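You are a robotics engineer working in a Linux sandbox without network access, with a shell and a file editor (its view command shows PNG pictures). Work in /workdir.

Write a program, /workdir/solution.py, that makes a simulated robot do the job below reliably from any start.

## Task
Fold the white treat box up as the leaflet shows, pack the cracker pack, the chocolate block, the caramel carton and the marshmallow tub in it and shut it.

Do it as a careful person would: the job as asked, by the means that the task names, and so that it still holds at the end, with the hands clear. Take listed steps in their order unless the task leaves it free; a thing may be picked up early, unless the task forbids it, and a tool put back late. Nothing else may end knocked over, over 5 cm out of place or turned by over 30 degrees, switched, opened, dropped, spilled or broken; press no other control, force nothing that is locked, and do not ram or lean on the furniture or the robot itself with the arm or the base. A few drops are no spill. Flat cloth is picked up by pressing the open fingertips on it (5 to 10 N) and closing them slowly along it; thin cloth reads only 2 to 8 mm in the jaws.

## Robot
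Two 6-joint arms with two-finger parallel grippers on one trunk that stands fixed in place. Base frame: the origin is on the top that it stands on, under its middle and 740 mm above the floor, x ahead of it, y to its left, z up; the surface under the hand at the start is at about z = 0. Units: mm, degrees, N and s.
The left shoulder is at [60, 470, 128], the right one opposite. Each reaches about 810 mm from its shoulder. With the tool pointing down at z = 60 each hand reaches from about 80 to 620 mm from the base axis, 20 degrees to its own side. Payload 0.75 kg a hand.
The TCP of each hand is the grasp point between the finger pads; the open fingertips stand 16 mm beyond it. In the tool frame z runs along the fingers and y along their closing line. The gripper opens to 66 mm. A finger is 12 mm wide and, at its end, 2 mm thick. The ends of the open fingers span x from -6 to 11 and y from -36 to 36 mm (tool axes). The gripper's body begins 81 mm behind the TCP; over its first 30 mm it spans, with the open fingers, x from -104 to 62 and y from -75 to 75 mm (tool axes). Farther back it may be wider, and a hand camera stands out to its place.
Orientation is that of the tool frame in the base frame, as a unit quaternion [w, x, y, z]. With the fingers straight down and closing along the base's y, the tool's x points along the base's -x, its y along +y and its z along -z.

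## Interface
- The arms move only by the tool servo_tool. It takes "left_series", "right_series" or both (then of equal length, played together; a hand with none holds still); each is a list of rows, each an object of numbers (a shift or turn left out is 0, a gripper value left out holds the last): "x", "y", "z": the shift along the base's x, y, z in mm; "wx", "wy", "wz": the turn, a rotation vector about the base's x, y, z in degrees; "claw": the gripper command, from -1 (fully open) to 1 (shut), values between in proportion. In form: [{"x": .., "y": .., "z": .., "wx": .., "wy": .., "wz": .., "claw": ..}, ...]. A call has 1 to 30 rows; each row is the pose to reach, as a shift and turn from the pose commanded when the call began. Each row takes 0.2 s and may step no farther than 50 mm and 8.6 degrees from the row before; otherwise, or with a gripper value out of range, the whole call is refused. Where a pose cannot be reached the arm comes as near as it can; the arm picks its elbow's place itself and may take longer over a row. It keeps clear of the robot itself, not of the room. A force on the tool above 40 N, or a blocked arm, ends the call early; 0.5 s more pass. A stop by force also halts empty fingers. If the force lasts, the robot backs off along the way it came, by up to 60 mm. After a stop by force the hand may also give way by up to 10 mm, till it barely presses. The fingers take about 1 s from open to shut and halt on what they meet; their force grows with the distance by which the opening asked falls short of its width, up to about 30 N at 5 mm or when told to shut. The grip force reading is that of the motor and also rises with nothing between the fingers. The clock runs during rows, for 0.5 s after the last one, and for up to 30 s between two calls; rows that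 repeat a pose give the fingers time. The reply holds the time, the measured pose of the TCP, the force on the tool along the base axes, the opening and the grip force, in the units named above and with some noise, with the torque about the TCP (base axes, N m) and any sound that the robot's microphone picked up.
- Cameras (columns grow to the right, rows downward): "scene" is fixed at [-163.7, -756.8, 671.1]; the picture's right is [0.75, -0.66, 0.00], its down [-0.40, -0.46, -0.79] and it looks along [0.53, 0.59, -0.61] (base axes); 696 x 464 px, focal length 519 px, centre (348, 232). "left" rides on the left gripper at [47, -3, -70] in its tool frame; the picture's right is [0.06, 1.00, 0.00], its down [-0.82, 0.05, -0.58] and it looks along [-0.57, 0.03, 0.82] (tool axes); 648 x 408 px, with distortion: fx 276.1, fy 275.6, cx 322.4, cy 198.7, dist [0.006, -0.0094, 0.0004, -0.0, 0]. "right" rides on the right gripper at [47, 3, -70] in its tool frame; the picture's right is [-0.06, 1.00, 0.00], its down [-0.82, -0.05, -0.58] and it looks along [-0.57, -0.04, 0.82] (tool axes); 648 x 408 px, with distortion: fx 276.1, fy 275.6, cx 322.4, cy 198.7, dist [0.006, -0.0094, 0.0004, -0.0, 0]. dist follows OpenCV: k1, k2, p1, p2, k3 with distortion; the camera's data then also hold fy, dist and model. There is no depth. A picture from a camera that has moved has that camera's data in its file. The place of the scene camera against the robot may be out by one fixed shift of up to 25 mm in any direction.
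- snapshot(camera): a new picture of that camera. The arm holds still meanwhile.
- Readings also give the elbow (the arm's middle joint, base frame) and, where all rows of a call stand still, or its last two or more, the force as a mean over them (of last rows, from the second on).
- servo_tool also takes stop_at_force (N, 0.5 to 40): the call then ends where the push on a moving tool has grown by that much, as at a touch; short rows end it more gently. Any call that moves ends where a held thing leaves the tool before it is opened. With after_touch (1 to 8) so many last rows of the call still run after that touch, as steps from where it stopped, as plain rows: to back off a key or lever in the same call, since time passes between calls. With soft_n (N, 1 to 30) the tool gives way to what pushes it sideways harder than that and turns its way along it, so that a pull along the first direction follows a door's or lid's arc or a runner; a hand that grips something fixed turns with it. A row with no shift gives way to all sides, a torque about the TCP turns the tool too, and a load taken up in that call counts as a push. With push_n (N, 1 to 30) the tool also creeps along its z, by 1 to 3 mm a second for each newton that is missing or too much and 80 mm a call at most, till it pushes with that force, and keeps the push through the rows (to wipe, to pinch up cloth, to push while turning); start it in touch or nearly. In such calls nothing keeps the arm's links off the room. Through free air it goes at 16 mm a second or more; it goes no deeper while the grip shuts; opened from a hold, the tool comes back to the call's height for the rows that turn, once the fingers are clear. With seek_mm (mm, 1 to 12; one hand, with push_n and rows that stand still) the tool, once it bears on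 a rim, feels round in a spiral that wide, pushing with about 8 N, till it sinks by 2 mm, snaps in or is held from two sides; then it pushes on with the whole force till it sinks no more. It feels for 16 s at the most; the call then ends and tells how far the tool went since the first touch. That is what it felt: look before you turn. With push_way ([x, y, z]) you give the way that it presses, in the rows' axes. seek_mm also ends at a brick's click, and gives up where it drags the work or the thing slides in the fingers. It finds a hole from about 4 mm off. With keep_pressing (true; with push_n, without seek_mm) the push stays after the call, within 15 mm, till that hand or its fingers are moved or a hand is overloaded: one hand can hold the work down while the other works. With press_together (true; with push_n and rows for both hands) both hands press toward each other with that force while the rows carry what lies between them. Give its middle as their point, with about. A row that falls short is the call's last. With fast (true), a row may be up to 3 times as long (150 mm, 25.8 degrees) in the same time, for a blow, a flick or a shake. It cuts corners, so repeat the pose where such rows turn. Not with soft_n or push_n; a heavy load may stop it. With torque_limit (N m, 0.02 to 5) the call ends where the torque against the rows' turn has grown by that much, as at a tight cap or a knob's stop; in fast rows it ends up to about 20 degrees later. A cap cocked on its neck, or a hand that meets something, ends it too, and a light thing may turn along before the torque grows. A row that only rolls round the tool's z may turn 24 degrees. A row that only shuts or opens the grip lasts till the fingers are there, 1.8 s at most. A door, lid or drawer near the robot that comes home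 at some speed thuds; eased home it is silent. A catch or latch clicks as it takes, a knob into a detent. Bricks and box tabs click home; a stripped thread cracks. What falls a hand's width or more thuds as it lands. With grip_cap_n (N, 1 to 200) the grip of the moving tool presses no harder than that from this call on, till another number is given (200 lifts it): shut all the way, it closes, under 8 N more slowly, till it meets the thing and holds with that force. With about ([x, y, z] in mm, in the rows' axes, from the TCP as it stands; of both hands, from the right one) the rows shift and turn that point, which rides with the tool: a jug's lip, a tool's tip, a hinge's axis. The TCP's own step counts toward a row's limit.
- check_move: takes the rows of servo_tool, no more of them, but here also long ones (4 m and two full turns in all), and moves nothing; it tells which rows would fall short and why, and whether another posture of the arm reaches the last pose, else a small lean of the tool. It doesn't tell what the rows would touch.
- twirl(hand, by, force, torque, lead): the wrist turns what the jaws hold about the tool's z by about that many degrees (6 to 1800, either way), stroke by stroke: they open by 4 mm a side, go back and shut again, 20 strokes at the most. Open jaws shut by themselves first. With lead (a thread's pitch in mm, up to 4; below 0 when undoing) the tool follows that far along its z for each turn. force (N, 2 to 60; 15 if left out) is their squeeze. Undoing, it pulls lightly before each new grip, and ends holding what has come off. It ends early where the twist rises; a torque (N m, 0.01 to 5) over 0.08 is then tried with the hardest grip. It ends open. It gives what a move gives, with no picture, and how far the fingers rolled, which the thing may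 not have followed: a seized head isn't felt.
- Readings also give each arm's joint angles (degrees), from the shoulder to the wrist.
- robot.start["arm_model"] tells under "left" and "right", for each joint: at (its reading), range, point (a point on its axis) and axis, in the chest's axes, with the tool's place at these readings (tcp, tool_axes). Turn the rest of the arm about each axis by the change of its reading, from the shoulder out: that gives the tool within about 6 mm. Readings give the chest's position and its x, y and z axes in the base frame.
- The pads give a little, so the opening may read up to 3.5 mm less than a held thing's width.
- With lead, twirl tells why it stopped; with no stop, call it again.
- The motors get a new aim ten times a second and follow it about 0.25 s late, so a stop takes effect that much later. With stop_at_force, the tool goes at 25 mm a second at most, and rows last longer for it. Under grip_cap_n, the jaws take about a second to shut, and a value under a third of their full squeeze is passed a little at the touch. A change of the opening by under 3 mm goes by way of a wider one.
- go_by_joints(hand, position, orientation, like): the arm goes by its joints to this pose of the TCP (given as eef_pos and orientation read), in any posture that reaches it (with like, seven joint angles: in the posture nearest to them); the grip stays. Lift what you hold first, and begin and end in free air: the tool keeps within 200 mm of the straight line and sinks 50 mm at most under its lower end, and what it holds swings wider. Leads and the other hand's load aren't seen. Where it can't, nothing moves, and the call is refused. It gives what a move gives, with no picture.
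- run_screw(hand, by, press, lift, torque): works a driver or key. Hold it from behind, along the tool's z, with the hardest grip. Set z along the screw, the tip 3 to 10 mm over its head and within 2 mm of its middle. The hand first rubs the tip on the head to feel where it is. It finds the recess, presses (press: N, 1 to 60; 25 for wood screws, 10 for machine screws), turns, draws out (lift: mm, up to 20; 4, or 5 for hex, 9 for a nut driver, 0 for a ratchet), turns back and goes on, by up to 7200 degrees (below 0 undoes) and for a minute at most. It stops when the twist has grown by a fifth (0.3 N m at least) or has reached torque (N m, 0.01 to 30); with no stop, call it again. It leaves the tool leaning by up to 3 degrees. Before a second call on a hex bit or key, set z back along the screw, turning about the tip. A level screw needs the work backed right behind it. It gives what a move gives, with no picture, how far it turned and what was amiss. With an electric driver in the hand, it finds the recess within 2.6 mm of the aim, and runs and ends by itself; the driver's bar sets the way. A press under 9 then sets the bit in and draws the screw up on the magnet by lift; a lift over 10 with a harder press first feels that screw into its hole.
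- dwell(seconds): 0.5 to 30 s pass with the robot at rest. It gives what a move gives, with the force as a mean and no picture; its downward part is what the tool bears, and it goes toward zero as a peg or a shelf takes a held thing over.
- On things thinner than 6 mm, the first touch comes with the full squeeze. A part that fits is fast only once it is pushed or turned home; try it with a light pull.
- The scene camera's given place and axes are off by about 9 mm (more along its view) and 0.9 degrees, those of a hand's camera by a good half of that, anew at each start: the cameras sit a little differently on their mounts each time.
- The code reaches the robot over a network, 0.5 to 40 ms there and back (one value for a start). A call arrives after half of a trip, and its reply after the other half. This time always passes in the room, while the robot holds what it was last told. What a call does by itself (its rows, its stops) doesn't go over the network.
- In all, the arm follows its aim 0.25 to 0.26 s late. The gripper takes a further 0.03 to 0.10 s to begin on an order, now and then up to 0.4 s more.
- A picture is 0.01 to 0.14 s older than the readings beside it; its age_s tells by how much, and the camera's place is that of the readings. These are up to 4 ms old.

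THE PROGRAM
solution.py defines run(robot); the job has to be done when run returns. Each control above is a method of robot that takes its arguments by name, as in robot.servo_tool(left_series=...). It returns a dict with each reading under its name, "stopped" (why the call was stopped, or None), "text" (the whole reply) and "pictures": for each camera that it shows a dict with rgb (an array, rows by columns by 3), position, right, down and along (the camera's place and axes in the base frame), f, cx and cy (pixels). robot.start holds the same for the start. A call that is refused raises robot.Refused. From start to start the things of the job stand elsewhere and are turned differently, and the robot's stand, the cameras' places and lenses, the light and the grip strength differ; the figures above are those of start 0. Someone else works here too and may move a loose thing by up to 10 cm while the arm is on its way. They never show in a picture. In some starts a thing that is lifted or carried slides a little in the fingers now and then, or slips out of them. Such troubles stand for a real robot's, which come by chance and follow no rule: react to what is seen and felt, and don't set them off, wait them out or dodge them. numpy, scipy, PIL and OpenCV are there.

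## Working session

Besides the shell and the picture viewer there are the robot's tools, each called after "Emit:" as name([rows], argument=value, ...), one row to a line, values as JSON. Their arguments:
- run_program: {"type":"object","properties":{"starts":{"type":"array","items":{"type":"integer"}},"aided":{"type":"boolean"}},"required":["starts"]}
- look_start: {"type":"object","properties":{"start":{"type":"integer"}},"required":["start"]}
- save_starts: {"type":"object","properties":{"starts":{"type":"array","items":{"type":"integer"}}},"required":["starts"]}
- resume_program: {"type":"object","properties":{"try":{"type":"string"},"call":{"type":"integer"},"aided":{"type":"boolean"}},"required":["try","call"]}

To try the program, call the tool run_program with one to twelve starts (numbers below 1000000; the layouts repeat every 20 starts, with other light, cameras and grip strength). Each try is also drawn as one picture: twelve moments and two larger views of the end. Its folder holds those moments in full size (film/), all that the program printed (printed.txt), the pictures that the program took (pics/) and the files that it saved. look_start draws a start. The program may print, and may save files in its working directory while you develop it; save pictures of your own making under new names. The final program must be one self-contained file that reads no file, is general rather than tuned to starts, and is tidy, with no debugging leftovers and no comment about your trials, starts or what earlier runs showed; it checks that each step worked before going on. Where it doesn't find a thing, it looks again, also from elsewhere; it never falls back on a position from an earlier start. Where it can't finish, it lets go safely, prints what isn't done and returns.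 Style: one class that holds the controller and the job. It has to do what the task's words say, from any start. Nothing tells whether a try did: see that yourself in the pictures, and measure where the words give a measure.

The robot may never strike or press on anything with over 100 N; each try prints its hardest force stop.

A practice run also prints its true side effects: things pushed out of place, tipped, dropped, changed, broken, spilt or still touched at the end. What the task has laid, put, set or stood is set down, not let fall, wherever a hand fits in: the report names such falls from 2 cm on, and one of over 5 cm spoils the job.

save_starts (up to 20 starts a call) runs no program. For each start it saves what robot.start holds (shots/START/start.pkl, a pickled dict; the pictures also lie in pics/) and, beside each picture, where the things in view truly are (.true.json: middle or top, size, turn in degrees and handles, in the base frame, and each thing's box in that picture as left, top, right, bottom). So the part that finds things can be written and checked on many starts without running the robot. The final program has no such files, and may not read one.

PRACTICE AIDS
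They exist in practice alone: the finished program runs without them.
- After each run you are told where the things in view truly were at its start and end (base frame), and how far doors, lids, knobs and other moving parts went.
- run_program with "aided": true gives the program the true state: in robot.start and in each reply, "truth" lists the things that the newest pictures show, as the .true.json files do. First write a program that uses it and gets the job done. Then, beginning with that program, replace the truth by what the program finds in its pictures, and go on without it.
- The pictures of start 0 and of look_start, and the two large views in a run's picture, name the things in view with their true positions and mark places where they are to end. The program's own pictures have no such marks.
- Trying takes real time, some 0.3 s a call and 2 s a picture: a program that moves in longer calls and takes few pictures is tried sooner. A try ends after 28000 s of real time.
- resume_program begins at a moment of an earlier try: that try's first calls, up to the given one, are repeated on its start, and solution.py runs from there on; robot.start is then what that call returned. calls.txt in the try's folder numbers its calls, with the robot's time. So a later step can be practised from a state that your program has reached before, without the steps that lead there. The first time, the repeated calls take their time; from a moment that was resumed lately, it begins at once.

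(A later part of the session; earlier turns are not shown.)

```bash
cd /workdir/src; cat dry.py; cat pl3.py; ls ../shots | head -50; ls ../runs | tail -60
```

```text
# kinematic dry run: dry.py layout [try call]
import sys,pickle,json,glob,numpy as np,os
sys.path.insert(0,'/workdir'); sys.path.insert(0,'/workdir/dev'); os.makedirs('/workdir/tmp/'+sys.argv[1],exist_ok=True); os.chdir('/workdir/tmp/'+sys.argv[1])
import solution as S, base0 as K, geo
from scipy.spatial import cKDTree
class R:
    Refused=KeyError
    def __init__(s,st):
        s.start=pickle.load(open(f'/workdir/shots/{st}/start.pkl','rb')); s.start['truth']=sum([json.load(open(f))['things'] for f in glob.glob(f'/workdir/shots/{st}/pics/*.true.json')],[]); s.n=0; pics=s.start['pictures']; s.st=st
        if len(sys.argv)>2: s.start=[l for l in pickle.load(open(glob.glob(f'/workdir/runs/{sys.argv[2]}*/log.pkl')[0],'rb')) if l['n']<=int(sys.argv[3]) and 'left_eef_pos' in l][-1]; s.n=int(sys.argv[3])
        s.p={h:(np.array(s.start[h+'_eef_pos']),K.q2R(s.start[h+'_orientation'])) for h in K.SH}; s.q={h:np.delete(s.start[h+'_joint angles'],2) for h in K.SH}; s.cur=dict(s.start); s.cur['pictures']=pics
        s.p={h:K.fk(h,q+K.SAG*K.grav(h,q)) for h,q in s.q.items()}
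    def servo_tool(s,**k):
        s.n+=1; p0=dict(s.p); N=max(len(k.get(h+'_series',[])) for h in K.SH); m=dict(gap=99,z=99,leaf=99,pole=99,dq=0,q4=99)
        for i in range(N):
            for h in K.SH:
                if h+'_series' not in k: continue
                r=k[h+'_series'][i]; n=(p0[h][0]+[r[c] for c in 'xyz'],K.rv([r['w'+c] for c in 'xyz'])@p0[h][1])
                assert np.linalg.norm(n[0]-s.p[h][0])<50 and np.linalg.norm(K.vr(n[1]@s.p[h][1].T))<8.6,(s.n,i)
                s.p[h]=n; q=K.ik(h,*n,s.q[h]); m['dq']=max(m['dq'],abs(q-s.q[h]).max()); m['q4']=min(m['q4'],abs(q[4])); s.q[h]=q; n=K.fk(h,q-K.SAG*K.grav(h,q))
                s.cur[h+'_eef_pos']=n[0]; s.cur[h+'_orientation']=K.Rot.from_matrix(n[1]).as_quat()[[3,0,1,2]]; s.cur[h+'_grip_width']=min(66,(1-r['claw'])*33+9)
            B={h:(geo.BODY+[0,0,16])@s.p[h][1].T+s.p[h][0] for h in K.SH}; a=np.vstack(list(B.values()))
            m['gap']=min(m['gap'],cKDTree(B['left']).query(B['right'],distance_upper_bound=99)[0].min()); m['z']=min(m['z'],a[:,2].min()); m['leaf']=min(m['leaf'],s.leaf(np.vstack([a]+[(geo.fingers(66)+[0,0,16])@s.p[h][1].T+s.p[h][0] for h in K.SH]))); m['pole']=min(m['pole'],np.hypot(a[:,0]+.3*a[:,2],a[:,1]).min()-30)
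        bad={k:round(v) for k,v in m.items() if (v>dict(xmax=425,dq=22)[k] if k in('xmax','dq') else v<15)}
        for k,v in bad.items(): key=(S.CUR.title.replace(' the',''),k); BAD[key]=(max if k=='dq' else min)(BAD.get(key,v),v)
        return dict(s.cur)
    def leaf(s,a):
        t=[t for t in s.start['truth'] if t['name']=='box leaflet']
        if not t: return 99
        p=(a-[*t[0]['centre'][:2],0])@S.rot(z=t[0]['yaw']+90); return np.max([(-96.5+.73*p[:,2]-p[:,0])*.8,abs(p[:,1])-210,p[:,2]-265],0).min()
    def snapshot(s,camera): s.n+=1; return dict(s.cur)
    def dwell(s,seconds): s.n+=1; return dict(s.cur)
exec(open('/workdir/dev/base1.py').read().split('TIP=')[0],vars(K))
S.Dev.spot_blank=lambda s,v:s.robot.box
S.Dev.calibrate_on=lambda s,v,d:True
if os.path.exists('/workdir/src/dryfix.py'): exec(open('/workdir/src/dryfix.py').read())
for st in (range(int(sys.argv[1][3]),20,2) if sys.argv[1][:3]=='all' else [int(sys.argv[1])]):
    BAD={}; S.FULL=st in(1,3) or len(sys.argv[1])<3; S.run(R(st)); print(st,*['%s:%s=%d;'%(*k,v) for k,v in BAD.items()]); o=open('out.txt').read()
    if 'Error' in o or '!' in o or 'DONE' not in o: print(st,*[l[:230] for l in o.split('\n') if '!' in l],o[-400:] if 'Error' in o else '',sep='\n')
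print('dry done')
from load import *
D={}
for d in sorted(glob.glob('../runs/059*')+glob.glob('../runs/065*')): D[int(d[-3:])%20]=d
ims=[]; S={}
for k,d in [(3,D[3]),(9,D[9])]:
    n0,n1=[int([l for l in open(d+'/out.txt') if t in l][0].split()[0]) for t in('#ft','#smta')]
    J,V,L=load(d,lambda n:n0<n<n0+18); V=V[:7]; total=count=1e-5
    for v in V:
        g,c,f=J.plan(v,(330,270),340,0,2); w=(f*(v.place[2]/norm(g-v.place))**8)[...,None]; total,count=total+w*c,count+w
    im=np.ascontiguousarray((total/count)**.7*230)
    J.lane=150,400; J.survey=lambda h:V; J.spot_treat=lambda *a:[]; J.find_treat=lambda n:J.treats[n]; J.treats=job([l for l in L if l['n']==n1][0]).treats; J.find_treats()
    for y in J.lane: cv2.line(im,(255,int(y+70)//2),(340,int(y+70)//2),(255,255,0),1)
    T=[];RM=[]
    def carry(name,grip,target,h):
        T.append(target); RM.append(J.room(*J.grip_pose(name,target,grip[2])))
        J.treats[name]=target; tip,tool=J.grip_pose(name,target,grip[2]); P=(GRIPPER@tool.T+tip)[:,:2]
        cv2.polylines(im,[cv2.convexHull(((P+(10,70))/2).astype(np.int32))],True,(0,0,255),1)
    J.carry=carry
    for n in TREATS:
        for i in range(4):
            if J.set_aside(n): break
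    S=J.spots.reshape(67,67,3); print(S[0,8:22,0]); [print(int(r[0,1]),r[8:22,2].astype(int)) for r in S[32:52:2]]; print(J.treats,[round(max(J.merit(LEFT,*J.grip_pose(n,(82,182,a),0)) for a in range(0,360,30)))])
    for p in J.treats.values(): cv2.circle(im,(int(p[0]+10)//2,int(p[1]+70)//2),12,(255,0,0),2)
    cv2.putText(im,str(k),(5,60),0,.7,(255,255,255),2); ims.append(im[35:300]); print(k,int(min(J.off_stands(p[0],p[1],100) for p in T)),int(min(RM)),int(min(norm((a-b)[:2]) for a in J.treats.values() for b in J.treats.values() if a is not b)),end='; ')
mont(ims,5,.8)
0
1
10
11
12
13
14
15
16
17
18
19
2
3
4
5
6
7
8
9
074_start344
074_start354
074_start356
075_start364
075_start366
075_start368
075_start374
076_start361
076_start364
076_start366
077_start366
078_start400
078_start401
078_start402
078_start403
078_start405
078_start407
078_start409
078_start412
078_start413
078_start415
078_start417
078_start418
079_start420
079_start423
079_start424
079_start426
079_start428
079_start430
079_start431
079_start433
079_start434
079_start435
079_start436
079_start439
080_start420
080_start431
081_start431
082_start431
083_start431
084_start431
085_start431
086_start431
087_start431
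088_start431
089_start420
090_start420
091_start440
091_start441
091_start442
091_start444
091_start445
091_start447
091_start449
091_start451
091_start452
091_start455
091_start457
091_start458
092_start452
```

```bash
cd /workdir/src; cat > pl4.py <<'E'
from load import *
from multiprocessing import Pool
D={}
for d in sorted(glob.glob('../runs/0[5-8]*')):
    try:
        if '#ft' in open(d+'/out.txt').read() and os.path.exists(d+'/log.pkl'): D[int(d.split('start')[1])%20]=d
    except Exception: pass
def one(kd):
    k,d=kd
    o=open(d+'/out.txt').read().split('\n'); i=[i for i,l in enumerate(o) if '#ft' in l][0]; n0=int(o[i].split()[0]); n1=int([l for l in o[i+1:] if '#' in l][0].split()[0])
    J,V,L=load(d,lambda n:n0<n<n0+18); V=V[:7]; J.grips_tried=[]
    J.lane=150,400; J.survey=lambda h:V; J.spot_treat=lambda *a:[]; J.find_treat=lambda n:J.treats[n]; J.treats=job([l for l in L if l['n']==n1][0]).treats; J.find_treats()
    near=min(norm((p-SHOULDER[h])[:2]) for p in J.treats.values() for h in HANDS)
    T=[]
    def carry(name,grip,target,h): T.append(grip[0][0]); J.treats[name]=target
    J.carry=carry
    try:
        for n in TREATS:
            for i in range(4):
                if J.set_aside(n): break
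    except Exception as e: T.append(repr(e))
    return k,d[8:],int(near),''.join(T),[tuple(int(x) for x in p[:2]) for p in J.treats.values()],[(J.choose_grip(n,p) or '-')[0][0] for n,p in J.treats.items()],int(min(norm((a-b)[:2]) for a in J.treats.values() for b in J.treats.values() if a is not b))
cv2.setNumThreads(1)
with Pool(4) as P:
    for r in P.imap(one,sorted(D.items())): print(*r)
E
time timeout 300 python pl4.py; nproc
```

```text
0 080_start420 381 lll [(332, 242), (80, 182), (572, 254), (501, 111)] ['l', 'l', 'l', 'l'] 159
1 078_start401 317 lll [(128, 218), (44, 278), (362, 266), (512, 170)] ['l', 'l', 'l', 'l'] 103
2 078_start402 353 llll [(560, 218), (104, 206), (572, 314), (32, 278)] ['l', 'l', 'l', 'l'] 96
3 078_start403 366 llll [(68, 254), (524, 170), (536, 266), (368, 242)] ['l', 'l', 'l', 'l'] 96
4 076_start364 460 lrlll [(104, 206), (572, 254), (32, 278), (416, 242)] ['l', 'l', 'l', 'l'] 101
5 078_start405 302 ll [(212, 242), (300, 286), (560, 266), (60, 136)] ['l', 'l', 'l', 'l'] 99
6 076_start366 433 lll [(92, 194), (572, 278), (44, 278), (515, 124)] ['l', 'l', 'l', 'l'] 96
7 078_start407 314 lll [(485, 170), (332, 242), (560, 278), (104, 206)] ['l', 'l', 'l', 'l'] 130
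8 074_start328 357 llll [(56, 254), (512, 170), (512, 278), (356, 242)] ['l', 'l', 'l', 'l'] 108
9 078_start409 325 llll [(56, 266), (512, 170), (512, 278), (356, 242)] ['l', 'l', 'l', 'l'] 108
10 073_start350 316 ll [(260, 242), (368, 242), (353, 350), (52, 145)] ['l', 'l', 'l', 'l'] 108
11 080_start431 226 ll [(224, 242), (105, 247), (20, 278), (403, 223)] ['l', 'l', 'l', 'l'] 90
12 078_start412 232 ll [(80, 182), (524, 230), (196, 281), (424, 207)] ['l', 'l', 'l', 'l'] 102
13 078_start413 309 lll [(56, 266), (51, 151), (512, 170), (512, 278)] ['l', 'l', 'l', 'l'] 108
14 074_start354 284 llll [(92, 194), (560, 218), (188, 242), (584, 314)] ['l', 'l', 'l', 'l'] 98
2multiprocessing.pool.RemoteTraceback: 
"""
Traceback (most recent call last):
  File "/workdir/src/pl4.py", line 10, in one
    o=open(d+'/out.txt').read().split('\n'); i=[i for i,l in enumerate(o) if '#ft' in l][0]; n0=int(o[i].split()[0]); n1=int([l for l in o[i+1:] if '#' in l][0].split()[0])
                                                                                                                             ~~~~~~~~~~~~~~~~~~~~~~~~~~~~~~~~^^^
IndexError: list index out of range
"""

The above exception was the direct cause of the following exception:

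Traceback (most recent call last):
  File "/workdir/src/pl4.py", line 25, in <module>
    for r in P.imap(one,sorted(D.items())): print(*r)
             ~~~~~~^^^^^^^^^^^^^^^^^^^^^^^
IndexError: list index out of range

real	0m7.133s
user	0m11.763s
sys	0m1.554s
```

```bash
cd /workdir/src; sed -n '/def steps/,/def persist/p' f_fold.py; cat > x15.py <<'E'
def experiment(j):
    j.play('finding the treats')
    k=int(abs(j.robot.start['left_eef_pos'][0])*10)%3
    for n,d,a in [('caramel carton',150,-75),('cracker pack',140,-95),('chocolate block',160,-55),('caramel carton',150,-75)][k:k+2]:
        p=j.find_treat(n); g=j.choose_grip(n,p)
        if g[0]!=LEFT: continue
        T=max((vec(60+d*cos(a),470+d*sin(a),a+t) for t in (0,180,15,-15,165,195)),key=lambda t:j.merit(LEFT,*j.grip_pose(n,t,g[2])))
        j.say(n,p,g,T,j.merit(LEFT,*j.grip_pose(n,T,g[2])))
        try:
            j.carry(n,g,T,46); p=j.treats[n]; j.robot.snapshot(camera='left'); j.say('put',p,j.robot.th[n]['centre'],j.robot.th[n]['yaw'])
            j.robot.verbose=1; q=j.drag(n,p); j.robot.verbose=0; j.treats[n]=q; r=j.find_treat(n); j.say('dragged',q,r,j.robot.th[n]['centre'],j.robot.th[n]['yaw'])
            j.carry(n,j.choose_grip(n,r),j.spare_pose(n,j.choose_grip(n,r)),46)
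        except InterruptedError as e: j.say('trouble',e); j.let_go()
E
./mk.sh x15.py; sed -i "s/if '#ft' in open(d+'\/out.txt').read() and/if '#smta' in open(d+'\/out.txt').read().replace('#sta','#smta') and '#ft' in open(d+'\/out.txt').read() and/" pl4.py; python pl4.py | tail -6
```

```text
    def steps(self):
        """Each step looks at how things stand: it returns True if it is done, or else works on."""
        yield "finding the flat card", 3, self.find_blank
        yield "finding the treats", 3, self.find_treats
        yield "setting the treats aside", 24, self.clear_work_space
        yield "sliding the card to the middle", 12, self.centre_blank
        for flank in FLANK:
            yield (f"raising the {flank} side", 25, self.fold, flank + " side", ACROSS[RIGHT],
                   BODY_PLACE + ASIDE[flank], 83, 156, 27)
        for ear in "far front ear", "near front ear", "near back ear", "far back ear":
            yield f"turning the {ear} in", 8, self.fold_ear, ear, BODY_PLACE + ASIDE[ear.split()[0]]
        yield "creasing the inner wall", 10, self.crease_inner_wall
        yield "rolling the front wall over the ears", 12, self.lock_front
        yield "pressing the tabs home", 5, self.press_tabs
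        yield "making room for the lid", 8, self.clear_work_space
        for flank in FLANK:
            yield (f"checking the {flank} back ear", 8, self.fold_ear, flank + " back ear",
                   LID_PLACE + 3 * ASIDE["far"])
        for flank in FLANK:
            yield (f"creasing the {flank} wing", 25, self.fold, flank + " wing", ACROSS[RIGHT],
                   LID_PLACE + ASIDE[flank], 88, 176)
        yield "creasing the flap", 25, self.fold, "flap", DOWN, LID_PLACE + ASIDE["near"], 58, 110
        yield "raising the back wall", 6, self.raise_back
        yield "packing the treats", 24, self.pack_treats
        yield "shutting the lid", 5, self.shut

    def run(self):
        steps = list(self.steps())
        for done, (_, attempts, step, *arguments) in enumerate(steps):
            if not self.persist(attempts, step, *arguments):
                print("Not done:", ", ".join(title for title, *_ in steps[done:]))
                break
        for hand in HANDS:
            with suppress(InterruptedError, self.robot.Refused):
                self.let_go()
                self.stand_by(hand)

    def persist(self, attempts, step, *arguments):
14 074_start354 284 llll [(92, 194), (560, 218), (188, 242), (584, 314)] ['l', 'l', 'l', 'l'] 98
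15 073_start355 288 lll [(68, 230), (560, 218), (430, 248), (572, 314)] ['l', 'l', 'l', 'l'] 96
16 074_start356 339 llll [(152, 230), (512, 182), (512, 290), (56, 266)] ['l', 'l', 'l', 'l'] 102
17 078_start417 444 llll [(572, 254), (116, 218), (32, 266), (548, 338)] ['l', 'l', 'l', 'l'] 87
18 078_start418 331 lll [(224, 242), (474, 230), (356, 242), (92, 194)] ['l', 'l', 'l', 'l'] 119
19 074_start339 365 lll [(92, 194), (320, 242), (509, 136), (440, 206)] ['l', 'l', 'l', 'l'] 98
```

```bash
cd /workdir/src; sed -e "s#^from load import \*#from load import *\nimport load as LD\nexec(''.join(open(f).read() for f in sorted(glob.glob('/workdir/src_091/[a-h]_*.py'))),vars(LD))#" pl4.py > pl5.py; python pl5.py
```

```text
0 080_start420 381 lll [(332, 242), (80, 182), (572, 254), (501, 111)] ['l', 'l', 'l', 'l'] 159
1 078_start401 317 lll [(128, 218), (56, 290), (362, 266), (512, 170)] ['l', 'l', 'l', 'l'] 101
2 078_start402 353 llll [(560, 218), (104, 206), (92, 302), (584, 314)] ['l', 'l', 'l', 'l'] 96
3 078_start403 366 llll [(68, 254), (524, 170), (536, 266), (368, 242)] ['l', 'l', 'l', 'l'] 96
4 076_start364 460 lrlll [(104, 206), (572, 254), (116, 302), (20, 266)] ['l', 'l', 'l', 'l'] 96
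5 078_start405 302 ll [(212, 242), (300, 286), (560, 266), (60, 136)] ['l', 'l', 'l', 'l'] 99
6 076_start366 433 lll [(92, 194), (572, 278), (104, 302), (515, 124)] ['l', 'l', 'l', 'l'] 108
7 078_start407 314 lll [(485, 170), (332, 242), (560, 278), (104, 206)] ['l', 'l', 'l', 'l'] 130
8 074_start328 357 llll [(56, 254), (512, 170), (512, 278), (356, 242)] ['l', 'l', 'l', 'l'] 108
9 078_start409 325 llll [(56, 266), (512, 170), (512, 278), (356, 242)] ['l', 'l', 'l', 'l'] 108
10 073_start350 316 ll [(260, 242), (368, 242), (353, 350), (52, 145)] ['l', 'l', 'l', 'l'] 108
11 080_start431 226 ll [(224, 242), (105, 247), (20, 302), (403, 223)] ['l', 'l', 'l', 'l'] 101
12 078_start412 232 ll [(80, 182), (524, 230), (196, 281), (424, 207)] ['l', 'l', 'l', 'l'] 102
13 078_start413 309 lll [(56, 266), (51, 151), (512, 170), (512, 278)] ['l', 'l', 'l', 'l'] 108
14 074_start354 284 llll [(92, 194), (560, 218), (188, 242), (584, 314)] ['l', 'l', 'l', 'l'] 98
15 073_start355 288 lll [(68, 230), (560, 218), (430, 248), (572, 314)] ['l', 'l', 'l', 'l'] 96
16 074_start356 339 llll [(152, 230), (512, 182), (512, 290), (56, 266)] ['l', 'l', 'l', 'l'] 102
17 078_start417 444 llll [(572, 254), (116, 218), (32, 266), (128, 314)] ['l', 'l', 'l', 'l'] 96
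18 078_start418 331 lll [(224, 242), (474, 230), (356, 242), (92, 194)] ['l', 'l', 'l', 'l'] 119
19 074_start339 365 lll [(92, 194), (320, 242), (509, 136), (440, 206)] ['l', 'l', 'l', 'l'] 98
```

Emit:
run_program(starts=[451,452,445,450], aided=true)

```text
start 451: the program ran to its end; ended at 350 s after 175 calls; force stops 0; side effects: none; picture: runs/093_start451/film.png
truly, at the start (base frame, mm): white treat box middle [294.0, -83.0, 2.0], turned 167.0 degrees; cracker pack middle [224.0, 207.0, 15.0], turned -122.0 degrees; white treat box inside top [293.0, -85.0, 3.0], turned 167.0 degrees; chocolate block middle [102.0, 249.0, 10.0], turned -54.0 degrees; caramel carton middle [70.0, 122.0, 15.0], turned 176.0 degrees; marshmallow tub middle [399.0, 230.0, 18.0], turned 164.0 degrees; coconut collar middle [350.0, 440.0, 15.0], turned -90.0 degrees; white treat box front wall middle [321.0, 35.0, 2.0], turned to -0.0 degrees (shut 90.0, open 0.0); white treat box right side middle [181.0, -57.0, 2.0], turned to 0.0 degrees (shut 90.0, open 0.0); white treat box wall top middle [327.0, 61.0, 2.0], turned to -0.0 degrees (shut 90.0, open 0.0); top shoot middle [460.0, 477.0, 29.0], turned -90.0 degrees; white treat box right front ear middle [209.0, 62.0, 2.0], turned to -0.0 degrees (shut 90.0, open 0.0); white treat box left side middle [406.0, -109.0, 2.0], turned to 0.0 degrees (shut 90.0, open 0.0); white treat box inner wall middle [333.0, 87.0, 2.0], turned to 0.0 degrees (shut 90.0, open 0.0); white treat box left front ear middle [434.0, 10.0, 2.0], turned to -0.0 degrees (shut 90.0, open 0.0); palm crown middle [230.0, 440.0, 13.0], turned -90.0 degrees
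truly, at the end (base frame, mm): white treat box middle [294.0, -83.0, 2.0], turned 167.0 degrees; cracker pack middle [203.0, 266.0, 15.0], turned -126.0 degrees; white treat box inside top [293.0, -85.0, 3.0], turned 167.0 degrees; chocolate block middle [88.0, 279.0, 10.0], turned -51.0 degrees; caramel carton middle [70.0, 122.0, 15.0], turned 176.0 degrees; marshmallow tub middle [399.0, 230.0, 18.0], turned 164.0 degrees; white treat box lid middle [241.0, -313.0, 2.0], turned to 0.0 degrees (shut 90.0, open 0.0); palm crown middle [230.0, 440.0, 13.0], turned -90.0 degrees; white treat box left lid wing middle [343.0, -340.0, 2.0], turned to 0.0 degrees (shut 90.0, open 0.0); white treat box lid flap middle [216.0, -422.0, 2.0], turned to 0.0 degrees (shut 90.0, open 0.0); white treat box right lid wing middle [137.0, -293.0, 2.0], turned to 0.0 degrees (shut 90.0, open 0.0); white treat box back wall middle [267.0, -201.0, 2.0], turned to -0.0 degrees (shut 90.0, open 0.0); white treat box right front ear middle [209.0, 62.0, 2.0], turned to -0.0 degrees (shut 90.0, open 0.0); white treat box left back ear middle [379.0, -226.0, 2.0], turned to 0.0 degrees (shut 90.0, open 0.0); white treat box right back ear middle [154.0, -174.0, 2.0], turned to 0.0 degrees (shut 90.0, open 0.0); small trunk ring middle [210.0, 545.0, 8.0], turned -90.0 degrees
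truly, parts that move: white treat box front wall turns from 90 (shut) to 0 (open) degrees: -0 at the start, -0 to -0 on the way, -0 at the end; white treat box right side turns from 90 (shut) to 0 (open) degrees: 0 at the start, 0 to 0 on the way, 0 at the end; white treat box wall top turns from 90 (shut) to 0 (open) degrees: -0 at the start, -0 to -0 on the way, -0 at the end; white treat box right front ear turns from 90 (shut) to 0 (open) degrees: -0 at the start, -0 to -0 on the way, -0 at the end; white treat box left side turns from 90 (shut) to 0 (open) degrees: 0 at the start, 0 to 0 on the way, 0 at the end; white treat box inner wall turns from 90 (shut) to 0 (open) degrees: 0 at the start, 0 to 0 on the way, 0 at the end; white treat box left front ear turns from 90 (shut) to 0 (open) degrees: -0 at the start, -0 to -0 on the way, -0 at the end; white treat box back wall turns from 90 (shut) to 0 (open) degrees: -0 at the start, -0 to -0 on the way, -0 at the end

start 452: the program ran to its end; ended at 350 s after 172 calls; force stops 0; side effects: none; picture: runs/093_start452/film.png
truly, at the start (base frame, mm): white treat box middle [225.0, -224.0, 2.0], turned -165.0 degrees; cracker pack middle [167.0, 80.0, 15.0], turned -93.0 degrees; white treat box inside top [225.0, -226.0, 3.0], turned -165.0 degrees; chocolate block middle [296.0, 109.0, 10.0], turned -66.0 degrees; caramel carton middle [191.0, 282.0, 15.0], turned 44.0 degrees; marshmallow tub middle [420.0, 209.0, 18.0], turned -48.0 degrees; white treat box left side middle [336.0, -194.0, 2.0], turned to 0.0 degrees (shut 90.0, open 0.0); white treat box left front ear middle [304.0, -76.0, 2.0], turned to -0.0 degrees (shut 90.0, open 0.0); white treat box front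 wall middle [193.0, -108.0, 2.0], turned to -0.0 degrees (shut 90.0, open 0.0); box leaflet middle [542.0, -151.0, 133.0], turned -92.0 degrees; white treat box wall top middle [186.0, -82.0, 2.0], turned to -0.0 degrees (shut 90.0, open 0.0); white treat box inner wall middle [179.0, -56.0, 2.0], turned to 0.0 degrees (shut 90.0, open 0.0); white treat box left back ear middle [368.0, -310.0, 2.0], turned to 0.0 degrees (shut 90.0, open 0.0); white treat box back wall middle [257.0, -341.0, 2.0], turned to -0.0 degrees (shut 90.0, open 0.0); white treat box right side middle [113.0, -255.0, 2.0], turned to 0.0 degrees (shut 90.0, open 0.0); white treat box right front ear middle [81.0, -137.0, 2.0], turned to -0.0 degrees (shut 90.0, open 0.0)
truly, at the end (base frame, mm): white treat box middle [225.0, -224.0, 2.0], turned -165.0 degrees; cracker pack middle [183.0, 276.0, 15.0], turned -96.0 degrees; white treat box inside top [225.0, -226.0, 3.0], turned -165.0 degrees; chocolate block middle [296.0, 109.0, 10.0], turned -66.0 degrees; caramel carton middle [95.0, 236.0, 15.0], turned 128.0 degrees; marshmallow tub middle [420.0, 209.0, 18.0], turned -48.0 degrees; palm crown middle [180.0, 390.0, 13.0], turned -90.0 degrees; coconut collar middle [300.0, 390.0, 15.0], turned -90.0 degrees; white treat box back wall middle [257.0, -341.0, 2.0], turned to -0.0 degrees (shut 90.0, open 0.0); small trunk ring middle [160.0, 495.0, 8.0], turned -90.0 degrees; medium trunk ring middle [240.0, 495.0, 8.0], turned -90.0 degrees; white treat box right back ear middle [145.0, -371.0, 2.0], turned to 0.0 degrees (shut 90.0, open 0.0); white treat box left back ear middle [368.0, -310.0, 2.0], turned to 0.0 degrees (shut 90.0, open 0.0); white treat box lid middle [287.0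, -452.0, 2.0], turned to 0.0 degrees (shut 90.0, open 0.0); white treat box right side middle [113.0, -255.0, 2.0], turned to 0.0 degrees (shut 90.0, open 0.0); white treat box left side middle [336.0, -194.0, 2.0], turned to 0.0 degrees (shut 90.0, open 0.0)
truly, parts that move: white treat box left side turns from 90 (shut) to 0 (open) degrees: 0 at the start, 0 to 0 on the way, 0 at the end; white treat box left front ear turns from 90 (shut) to 0 (open) degrees: -0 at the start, -0 to -0 on the way, -0 at the end; white treat box front wall turns from 90 (shut) to 0 (open) degrees: -0 at the start, -0 to -0 on the way, -0 at the end; white treat box wall top turns from 90 (shut) to 0 (open) degrees: -0 at the start, -0 to -0 on the way, -0 at the end; white treat box inner wall turns from 90 (shut) to 0 (open) degrees: 0 at the start, 0 to 0 on the way, 0 at the end; white treat box left back ear turns from 90 (shut) to 0 (open) degrees: 0 at the start, 0 to 0 on the way, 0 at the end; white treat box back wall turns from 90 (shut) to 0 (open) degrees: -0 at the start, -0 to -0 on the way, -0 at the end; white treat box right side turns from 90 (shut) to 0 (open) degrees: 0 at the start, 0 to 0 on the way, 0 at the end

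start 445: the program ran to its end; ended at 337 s after 171 calls; force stops 0; side effects: none; picture: runs/093_start445/film.png
truly, at the start (base frame, mm): white treat box middle [258.0, -138.0, 2.0], turned -156.0 degrees; cracker pack middle [290.0, 191.0, 15.0], turned -57.0 degrees; white treat box inside top [259.0, -139.0, 3.0], turned -156.0 degrees; chocolate block middle [301.0, 284.0, 10.0], turned 168.0 degrees; caramel carton middle [428.0, 179.0, 15.0], turned -39.0 degrees; marshmallow tub middle [59.0, 137.0, 18.0], turned -31.0 degrees; white treat box left front ear middle [314.0, 21.0, 2.0], turned to -0.0 degrees (shut 90.0, open 0.0); white treat box front wall middle [209.0, -27.0, 2.0], turned to -0.0 degrees (shut 90.0, open 0.0); white treat box wall top middle [198.0, -2.0, 2.0], turned to -0.0 degrees (shut 90.0, open 0.0); white treat box inner wall middle [187.0, 22.0, 2.0], turned to 0.0 degrees (shut 90.0, open 0.0); white treat box left side middle [364.0, -91.0, 2.0], turned to 0.0 degrees (shut 90.0, open 0.0); white treat box right front ear middle [103.0, -73.0, 2.0], turned to -0.0 degrees (shut 90.0, open 0.0); white treat box right side middle [153.0, -184.0, 2.0], turned to 0.0 degrees (shut 90.0, open 0.0); white treat box left back ear middle [413.0, -201.0, 2.0], turned to 0.0 degrees (shut 90.0, open 0.0); white treat box back wall middle [307.0, -248.0, 2.0], turned to -0.0 degrees (shut 90.0, open 0.0); box leaflet middle [592.0, -92.0, 133.0], turned -90.0 degrees
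truly, at the end (base frame, mm): white treat box middle [258.0, -138.0, 2.0], turned -156.0 degrees; cracker pack middle [45.0, 278.0, 15.0], turned -96.0 degrees; white treat box inside top [259.0, -139.0, 3.0], turned -156.0 degrees; chocolate block middle [189.0, 289.0, 10.0], turned 124.0 degrees; caramel carton middle [428.0, 179.0, 15.0], turned -39.0 degrees; marshmallow tub middle [59.0, 137.0, 18.0], turned -31.0 degrees; palm crown middle [230.0, 440.0, 13.0], turned -90.0 degrees; white treat box right back ear middle [202.0, -294.0, 2.0], turned to 0.0 degrees (shut 90.0, open 0.0); white treat box right lid wing middle [259.0, -399.0, 2.0], turned to 0.0 degrees (shut 90.0, open 0.0); coconut collar middle [350.0, 440.0, 15.0], turned -90.0 degrees; white treat box back wall middle [307.0, -248.0, 2.0], turned to -0.0 degrees (shut 90.0, open 0.0); white treat box lid middle [354.0, -354.0, 2.0], turned to 0.0 degrees (shut 90.0, open 0.0); small trunk ring middle [210.0, 545.0, 8.0], turned -90.0 degrees; white treat box inner wall middle [187.0, 22.0, 2.0], turned to 0.0 degrees (shut 90.0, open 0.0); white treat box right side middle [153.0, -184.0, 2.0], turned to 0.0 degrees (shut 90.0, open 0.0); medium trunk ring middle [290.0, 545.0, 8.0], turned -90.0 degrees
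truly, parts that move: white treat box left front ear turns from 90 (shut) to 0 (open) degrees: -0 at the start, -0 to -0 on the way, -0 at the end; white treat box front wall turns from 90 (shut) to 0 (open) degrees: -0 at the start, -0 to -0 on the way, -0 at the end; white treat box wall top turns from 90 (shut) to 0 (open) degrees: -0 at the start, -0 to -0 on the way, -0 at the end; white treat box inner wall turns from 90 (shut) to 0 (open) degrees: 0 at the start, 0 to 0 on the way, 0 at the end; white treat box left side turns from 90 (shut) to 0 (open) degrees: 0 at the start, 0 to 0 on the way, 0 at the end; white treat box right front ear turns from 90 (shut) to 0 (open) degrees: -0 at the start, -0 to -0 on the way, -0 at the end; white treat box right side turns from 90 (shut) to 0 (open) degrees: 0 at the start, 0 to 0 on the way, 0 at the end; white treat box left back ear turns from 90 (shut) to 0 (open) degrees: 0 at the start, 0 to 0 on the way, 0 at the end

start 450: the program ran to its end; ended at 331 s after 171 calls; force stops 0; side effects: none; picture: runs/093_start450/film.png
truly, at the start (base frame, mm): white treat box middle [231.0, -58.0, 2.0], turned 179.0 degrees; cracker pack middle [262.0, 212.0, 15.0], turned -36.0 degrees; white treat box inside top [231.0, -59.0, 3.0], turned 179.0 degrees; chocolate block middle [365.0, 211.0, 10.0], turned -32.0 degrees; caramel carton middle [356.0, 350.0, 15.0], turned -102.0 degrees; marshmallow tub middle [55.0, 145.0, 18.0], turned 95.0 degrees; white treat box lid flap middle [228.0, -405.0, 2.0], turned to 0.0 degrees (shut 90.0, open 0.0); white treat box left lid wing middle [335.0, -298.0, 2.0], turned to 0.0 degrees (shut 90.0, open 0.0); white treat box lid middle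 [229.0, -294.0, 2.0], turned to 0.0 degrees (shut 90.0, open 0.0); palm crown middle [230.0, 440.0, 13.0], turned -90.0 degrees; coconut collar middle [350.0, 440.0, 15.0], turned -90.0 degrees; white treat box left back ear middle [345.0, -179.0, 2.0], turned to 0.0 degrees (shut 90.0, open 0.0); top shoot middle [460.0, 477.0, 29.0], turned -90.0 degrees; medium trunk ring middle [290.0, 545.0, 8.0], turned -90.0 degrees; white treat box right lid wing middle [123.0, -296.0, 2.0], turned to 0.0 degrees (shut 90.0, open 0.0); small trunk ring middle [210.0, 545.0, 8.0], turned -90.0 degrees
truly, at the end (base frame, mm): white treat box middle [231.0, -58.0, 2.0], turned 179.0 degrees; cracker pack middle [262.0, 212.0, 15.0], turned -36.0 degrees; white treat box inside top [231.0, -59.0, 3.0], turned 179.0 degrees; chocolate block middle [190.0, 292.0, 10.0], turned -56.0 degrees; caramel carton middle [95.0, 276.0, 15.0], turned -77.0 degrees; marshmallow tub middle [55.0, 145.0, 18.0], turned 95.0 degrees; white treat box inner wall middle [233.0, 117.0, 2.0], turned to 0.0 degrees (shut 90.0, open 0.0); white treat box right front ear middle [117.0, 66.0, 2.0], turned to -0.0 degrees (shut 90.0, open 0.0); white treat box lid middle [229.0, -294.0, 2.0], turned to 0.0 degrees (shut 90.0, open 0.0); palm crown middle [230.0, 440.0, 13.0], turned -90.0 degrees; white treat box lid flap middle [228.0, -405.0, 2.0], turned to 0.0 degrees (shut 90.0, open 0.0); white treat box left lid wing middle [335.0, -298.0, 2.0], turned to 0.0 degrees (shut 90.0, open 0.0); white treat box wall top middle [233.0, 90.0, 2.0], turned to -0.0 degrees (shut 90.0, open 0.0); white treat box right lid wing middle [123.0, -296.0, 2.0], turned to 0.0 degrees (shut 90.0, open 0.0); white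 treat box front wall middle [232.0, 63.0, 2.0], turned to -0.0 degrees (shut 90.0, open 0.0); white treat box back wall middle [230.0, -178.0, 2.0], turned to -0.0 degrees (shut 90.0, open 0.0)
truly, parts that move: white treat box lid flap turns from 90 (shut) to 0 (open) degrees: 0 at the start, 0 to 0 on the way, 0 at the end; white treat box left lid wing turns from 90 (shut) to 0 (open) degrees: 0 at the start, 0 to 0 on the way, 0 at the end; white treat box lid turns from 90 (shut) to 0 (open) degrees: 0 at the start, 0 to 0 on the way, 0 at the end; white treat box left back ear turns from 90 (shut) to 0 (open) degrees: 0 at the start, 0 to 0 on the way, 0 at the end; white treat box right lid wing turns from 90 (shut) to 0 (open) degrees: 0 at the start, 0 to 0 on the way, 0 at the end; white treat box inner wall turns from 90 (shut) to 0 (open) degrees: 0 at the start, 0 to 0 on the way, 0 at the end; white treat box back wall turns from 90 (shut) to 0 (open) degrees: -0 at the start, -0 to -0 on the way, -0 at the end; white treat box right back ear turns from 90 (shut) to 0 (open) degrees: 0 at the start, 0 to 0 on the way, 0 at the end
```

```bash
cd /workdir; cp solution_091.py solution.py; for d in runs/093*; do echo $d; cut -c1-200 $d/out.txt | grep -v ' cal '; done
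```

```text
runs/093_start445
0 #ffc survey
56 #ft survey
91 cracker pack [288.7 195.2 304. ] ('left', 0, 0) [ 47.8 330.5 -95. ] -1
106 put [ 47.4 326.5 -95. ] [49.0, 329.0, 15.0] -96.0
107 L [-14.4 495. 87.7] off [ 2.6 3.2 -2.3] F3 w65.7 g0 | 
109 L [ -4.8 514. 42. ] off [ 1.7 3. -2. ] F5 w24.0 g0 | 
110 L [-30.6 466.8 30.2] off [ 0.2 -0.6 0.2] F6 w24.0 g0 | 
111 L [-30.9 466.6 52.5] off [-0.1 -0.8 2.5] F2 w24.0 g0 | 
115 dragged [ 43.1 278.7 264. ] [ 44.1 278.7 264. ] [45.0, 278.0, 15.0] -96.0
133 chocolate block [299.7 287.2 168. ] ('left', 180, 0) [151.8 338.9 -55. ] 250.0
148 put [154.1 335.7 -55. ] [155.0, 336.0, 10.0] 125.0
149 L [ 97.7 453.5 80.1] off [ 0.2 -0.9 1.1] F3 w65.7 g0 | 
151 L [ 93.6 473.1 34.8] off [-0.1 -0.9 1.8] F5 w24.3 g0 | 
152 L [103.7 423.8 19.2] off [ 0.6 -1.1 0.2] F8 w24.3 g0 | 
153 L [104. 422.8 40.5] off [ 0.9 -2.1 1.5] F2 w24.3 g0 | 
157 dragged [182.7 294.7 128. ] [182.7 295.7 124. ] [184.0, 294.0, 10.0] 125.0
runs/093_start450
0 #ffc survey
56 #ft survey
91 chocolate block [361.8 211.7 328. ] ('left', 0, -10) [151.8 338.9 -55. ] -1
106 put [154.9 334.5 -55. ] [156.0, 336.0, 10.0] -55.0
107 L [-69.2 373.6 80.9] off [ 0.1 -0.2 1.9] F6 w66.0 g0 | 
109 L [-83.3 391.6 34. ] off [-0.2 -0.3 1. ] F4 w24.1 g0 | 
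110 L [-50.7 350. 20.1] off [ 1.5 -1.7 1.1] F6 w24.1 g0 | 
111 L [-51.4 350.5 40.7] off [ 0.8 -1.2 1.7] F3 w24.1 g0 | 
115 dragged [181.5 295.6 304. ] [182.5 294.6 304. ] [186.0, 294.0, 10.0] -56.0
133 caramel carton [352.6 351.3 260. ] ('left', 0, 0) [ 98.8 325.1 -75. ] -1
148 put [ 99.9 321.2 -75. ] [102.0, 324.0, 15.0] -77.0
149 L [-129.5 356.7 89.6] off [-0.7 -0.3 -0.4] F6 w66.0 g0 | 
151 L [-136.4 376.4 45. ] off [-0.5 -1.3 1. ] F6 w24.1 g0 | 
152 L [-119.2 330.7 30.4] off [0.9 0.3 0.4] F3 w24.1 g0 | 
153 L [-119.3 329.5 52.2] off [ 0.8 -0.9 2.2] F2 w24.1 g0 | 
157 dragged [112.8 275.  280. ] [112.8 275.  284. ] [116.0, 274.0, 15.0] -77.0
runs/093_start451
0 #ffc survey
56 #ft survey
92 cracker pack [228.5 205.1 236. ] ('left', 0, 0) [ 47.8 330.5 -95. ] -1
110 put [ 226.3  201.8 -124. ] [223.0, 205.0, 15.0] -122.0
111 L [-143.3 279.2 98.5] off [ 1.8 -0.5 4.5] F3 w65.8 g0 | 
113 L [-131.2 267.3 48.2] off [ 0.2 -0.2 0.2] F5 w23.9 g0 | 
114 L [-183.5 319.9 33.1] off [-1.6 3.3 -0.9] F5 w23.9 g0 | 
115 L [-179.7 315.1 58.3] off [ 2.1 -1.5 4.3] F4 w23.9 g0 | 
119 dragged [189.4 263.3 240. ] [190.4 265.3 240. ] [185.0, 268.0, 15.0] -121.0
137 chocolate block [106.  247.2 304. ] ('left', 0, 0) [151.8 338.9 -55. ] 250.0
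152 put [154.1 335.7 -55. ] [148.0, 341.0, 10.0] -54.0
153 L [-218.1 366. 79.9] off [-0.3 0.3 0.9] F3 w66.0 g0 | 
155 L [-234.8 380.3 33.3] off [ 0.2 -0.3 0.3] F3 w23.9 g0 | 
156 L [-196.3 346.1 18.8] off [ 1.6 -1.1 -0.2] F7 w23.9 g0 | 
157 L [-196.1 346.6 40.8] off [ 1.8 -0.6 1.8] F1 w23.9 g0 | 
161 dragged [180.7 296.7 304. ] [156.7 330.7 308. ] [153.0, 332.0, 10.0] -51.0
runs/093_start452
0 #ffc survey
56 #ft survey
92 caramel carton [195.5 280.7  44. ] ('left', 180, 0) [ 98.8 325.1 -75. ] -1
107 put [ 99.9 321.2 -75. ] [93.0, 325.0, 15.0] 105.0
108 L [ 20.4 541.7 89. ] off [-1. 0.9 -1. ] F6 w66.0 g0 | 
110 L [ 20.5 562.6 44.2] off [-0.2 -0.2 0.2] F4 w24.3 g0 | 
111 L [ 21. 512.4 30.3] off [-0.7 -0.3 0.3] F12 w24.3 g0 | 
112 L [ 21. 511.9 51.7] off [-0.7 -0.8 1.7] F3 w24.3 g0 | 
116 dragged [112.8 275.  104. ] [110.8 276.  104. ] [106.0, 276.0, 15.0] 105.0
134 cracker pack [170.5  78.7 268. ] ('left', 0, 0) [ 47.8 330.5 -95. ] -1
149 put [ 47.4 326.5 -95. ] [41.0, 330.0, 15.0] -95.0
150 L [-33.8 566.1 87.3] off [ 0.8 5.1 -2.7] F6 w65.7 g0 | 
152 L [-31.3 585. 43.4] off [-2.2 2.8 -0.6] F7 w24.1 g0 | 
153 L [-45.2 537.4 30.1] off [1.3 2.1 0.1] F13 w24.1 g0 | 
154 L [-45.4 535.8 49.8] off [ 1. 0.4 -0.2] F4 w24.1 g0 | 
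158 dragged [ 41.1 278.7 264. ] [ 43.1 279.7 264. ] [38.0, 280.0, 15.0] -95.0
```

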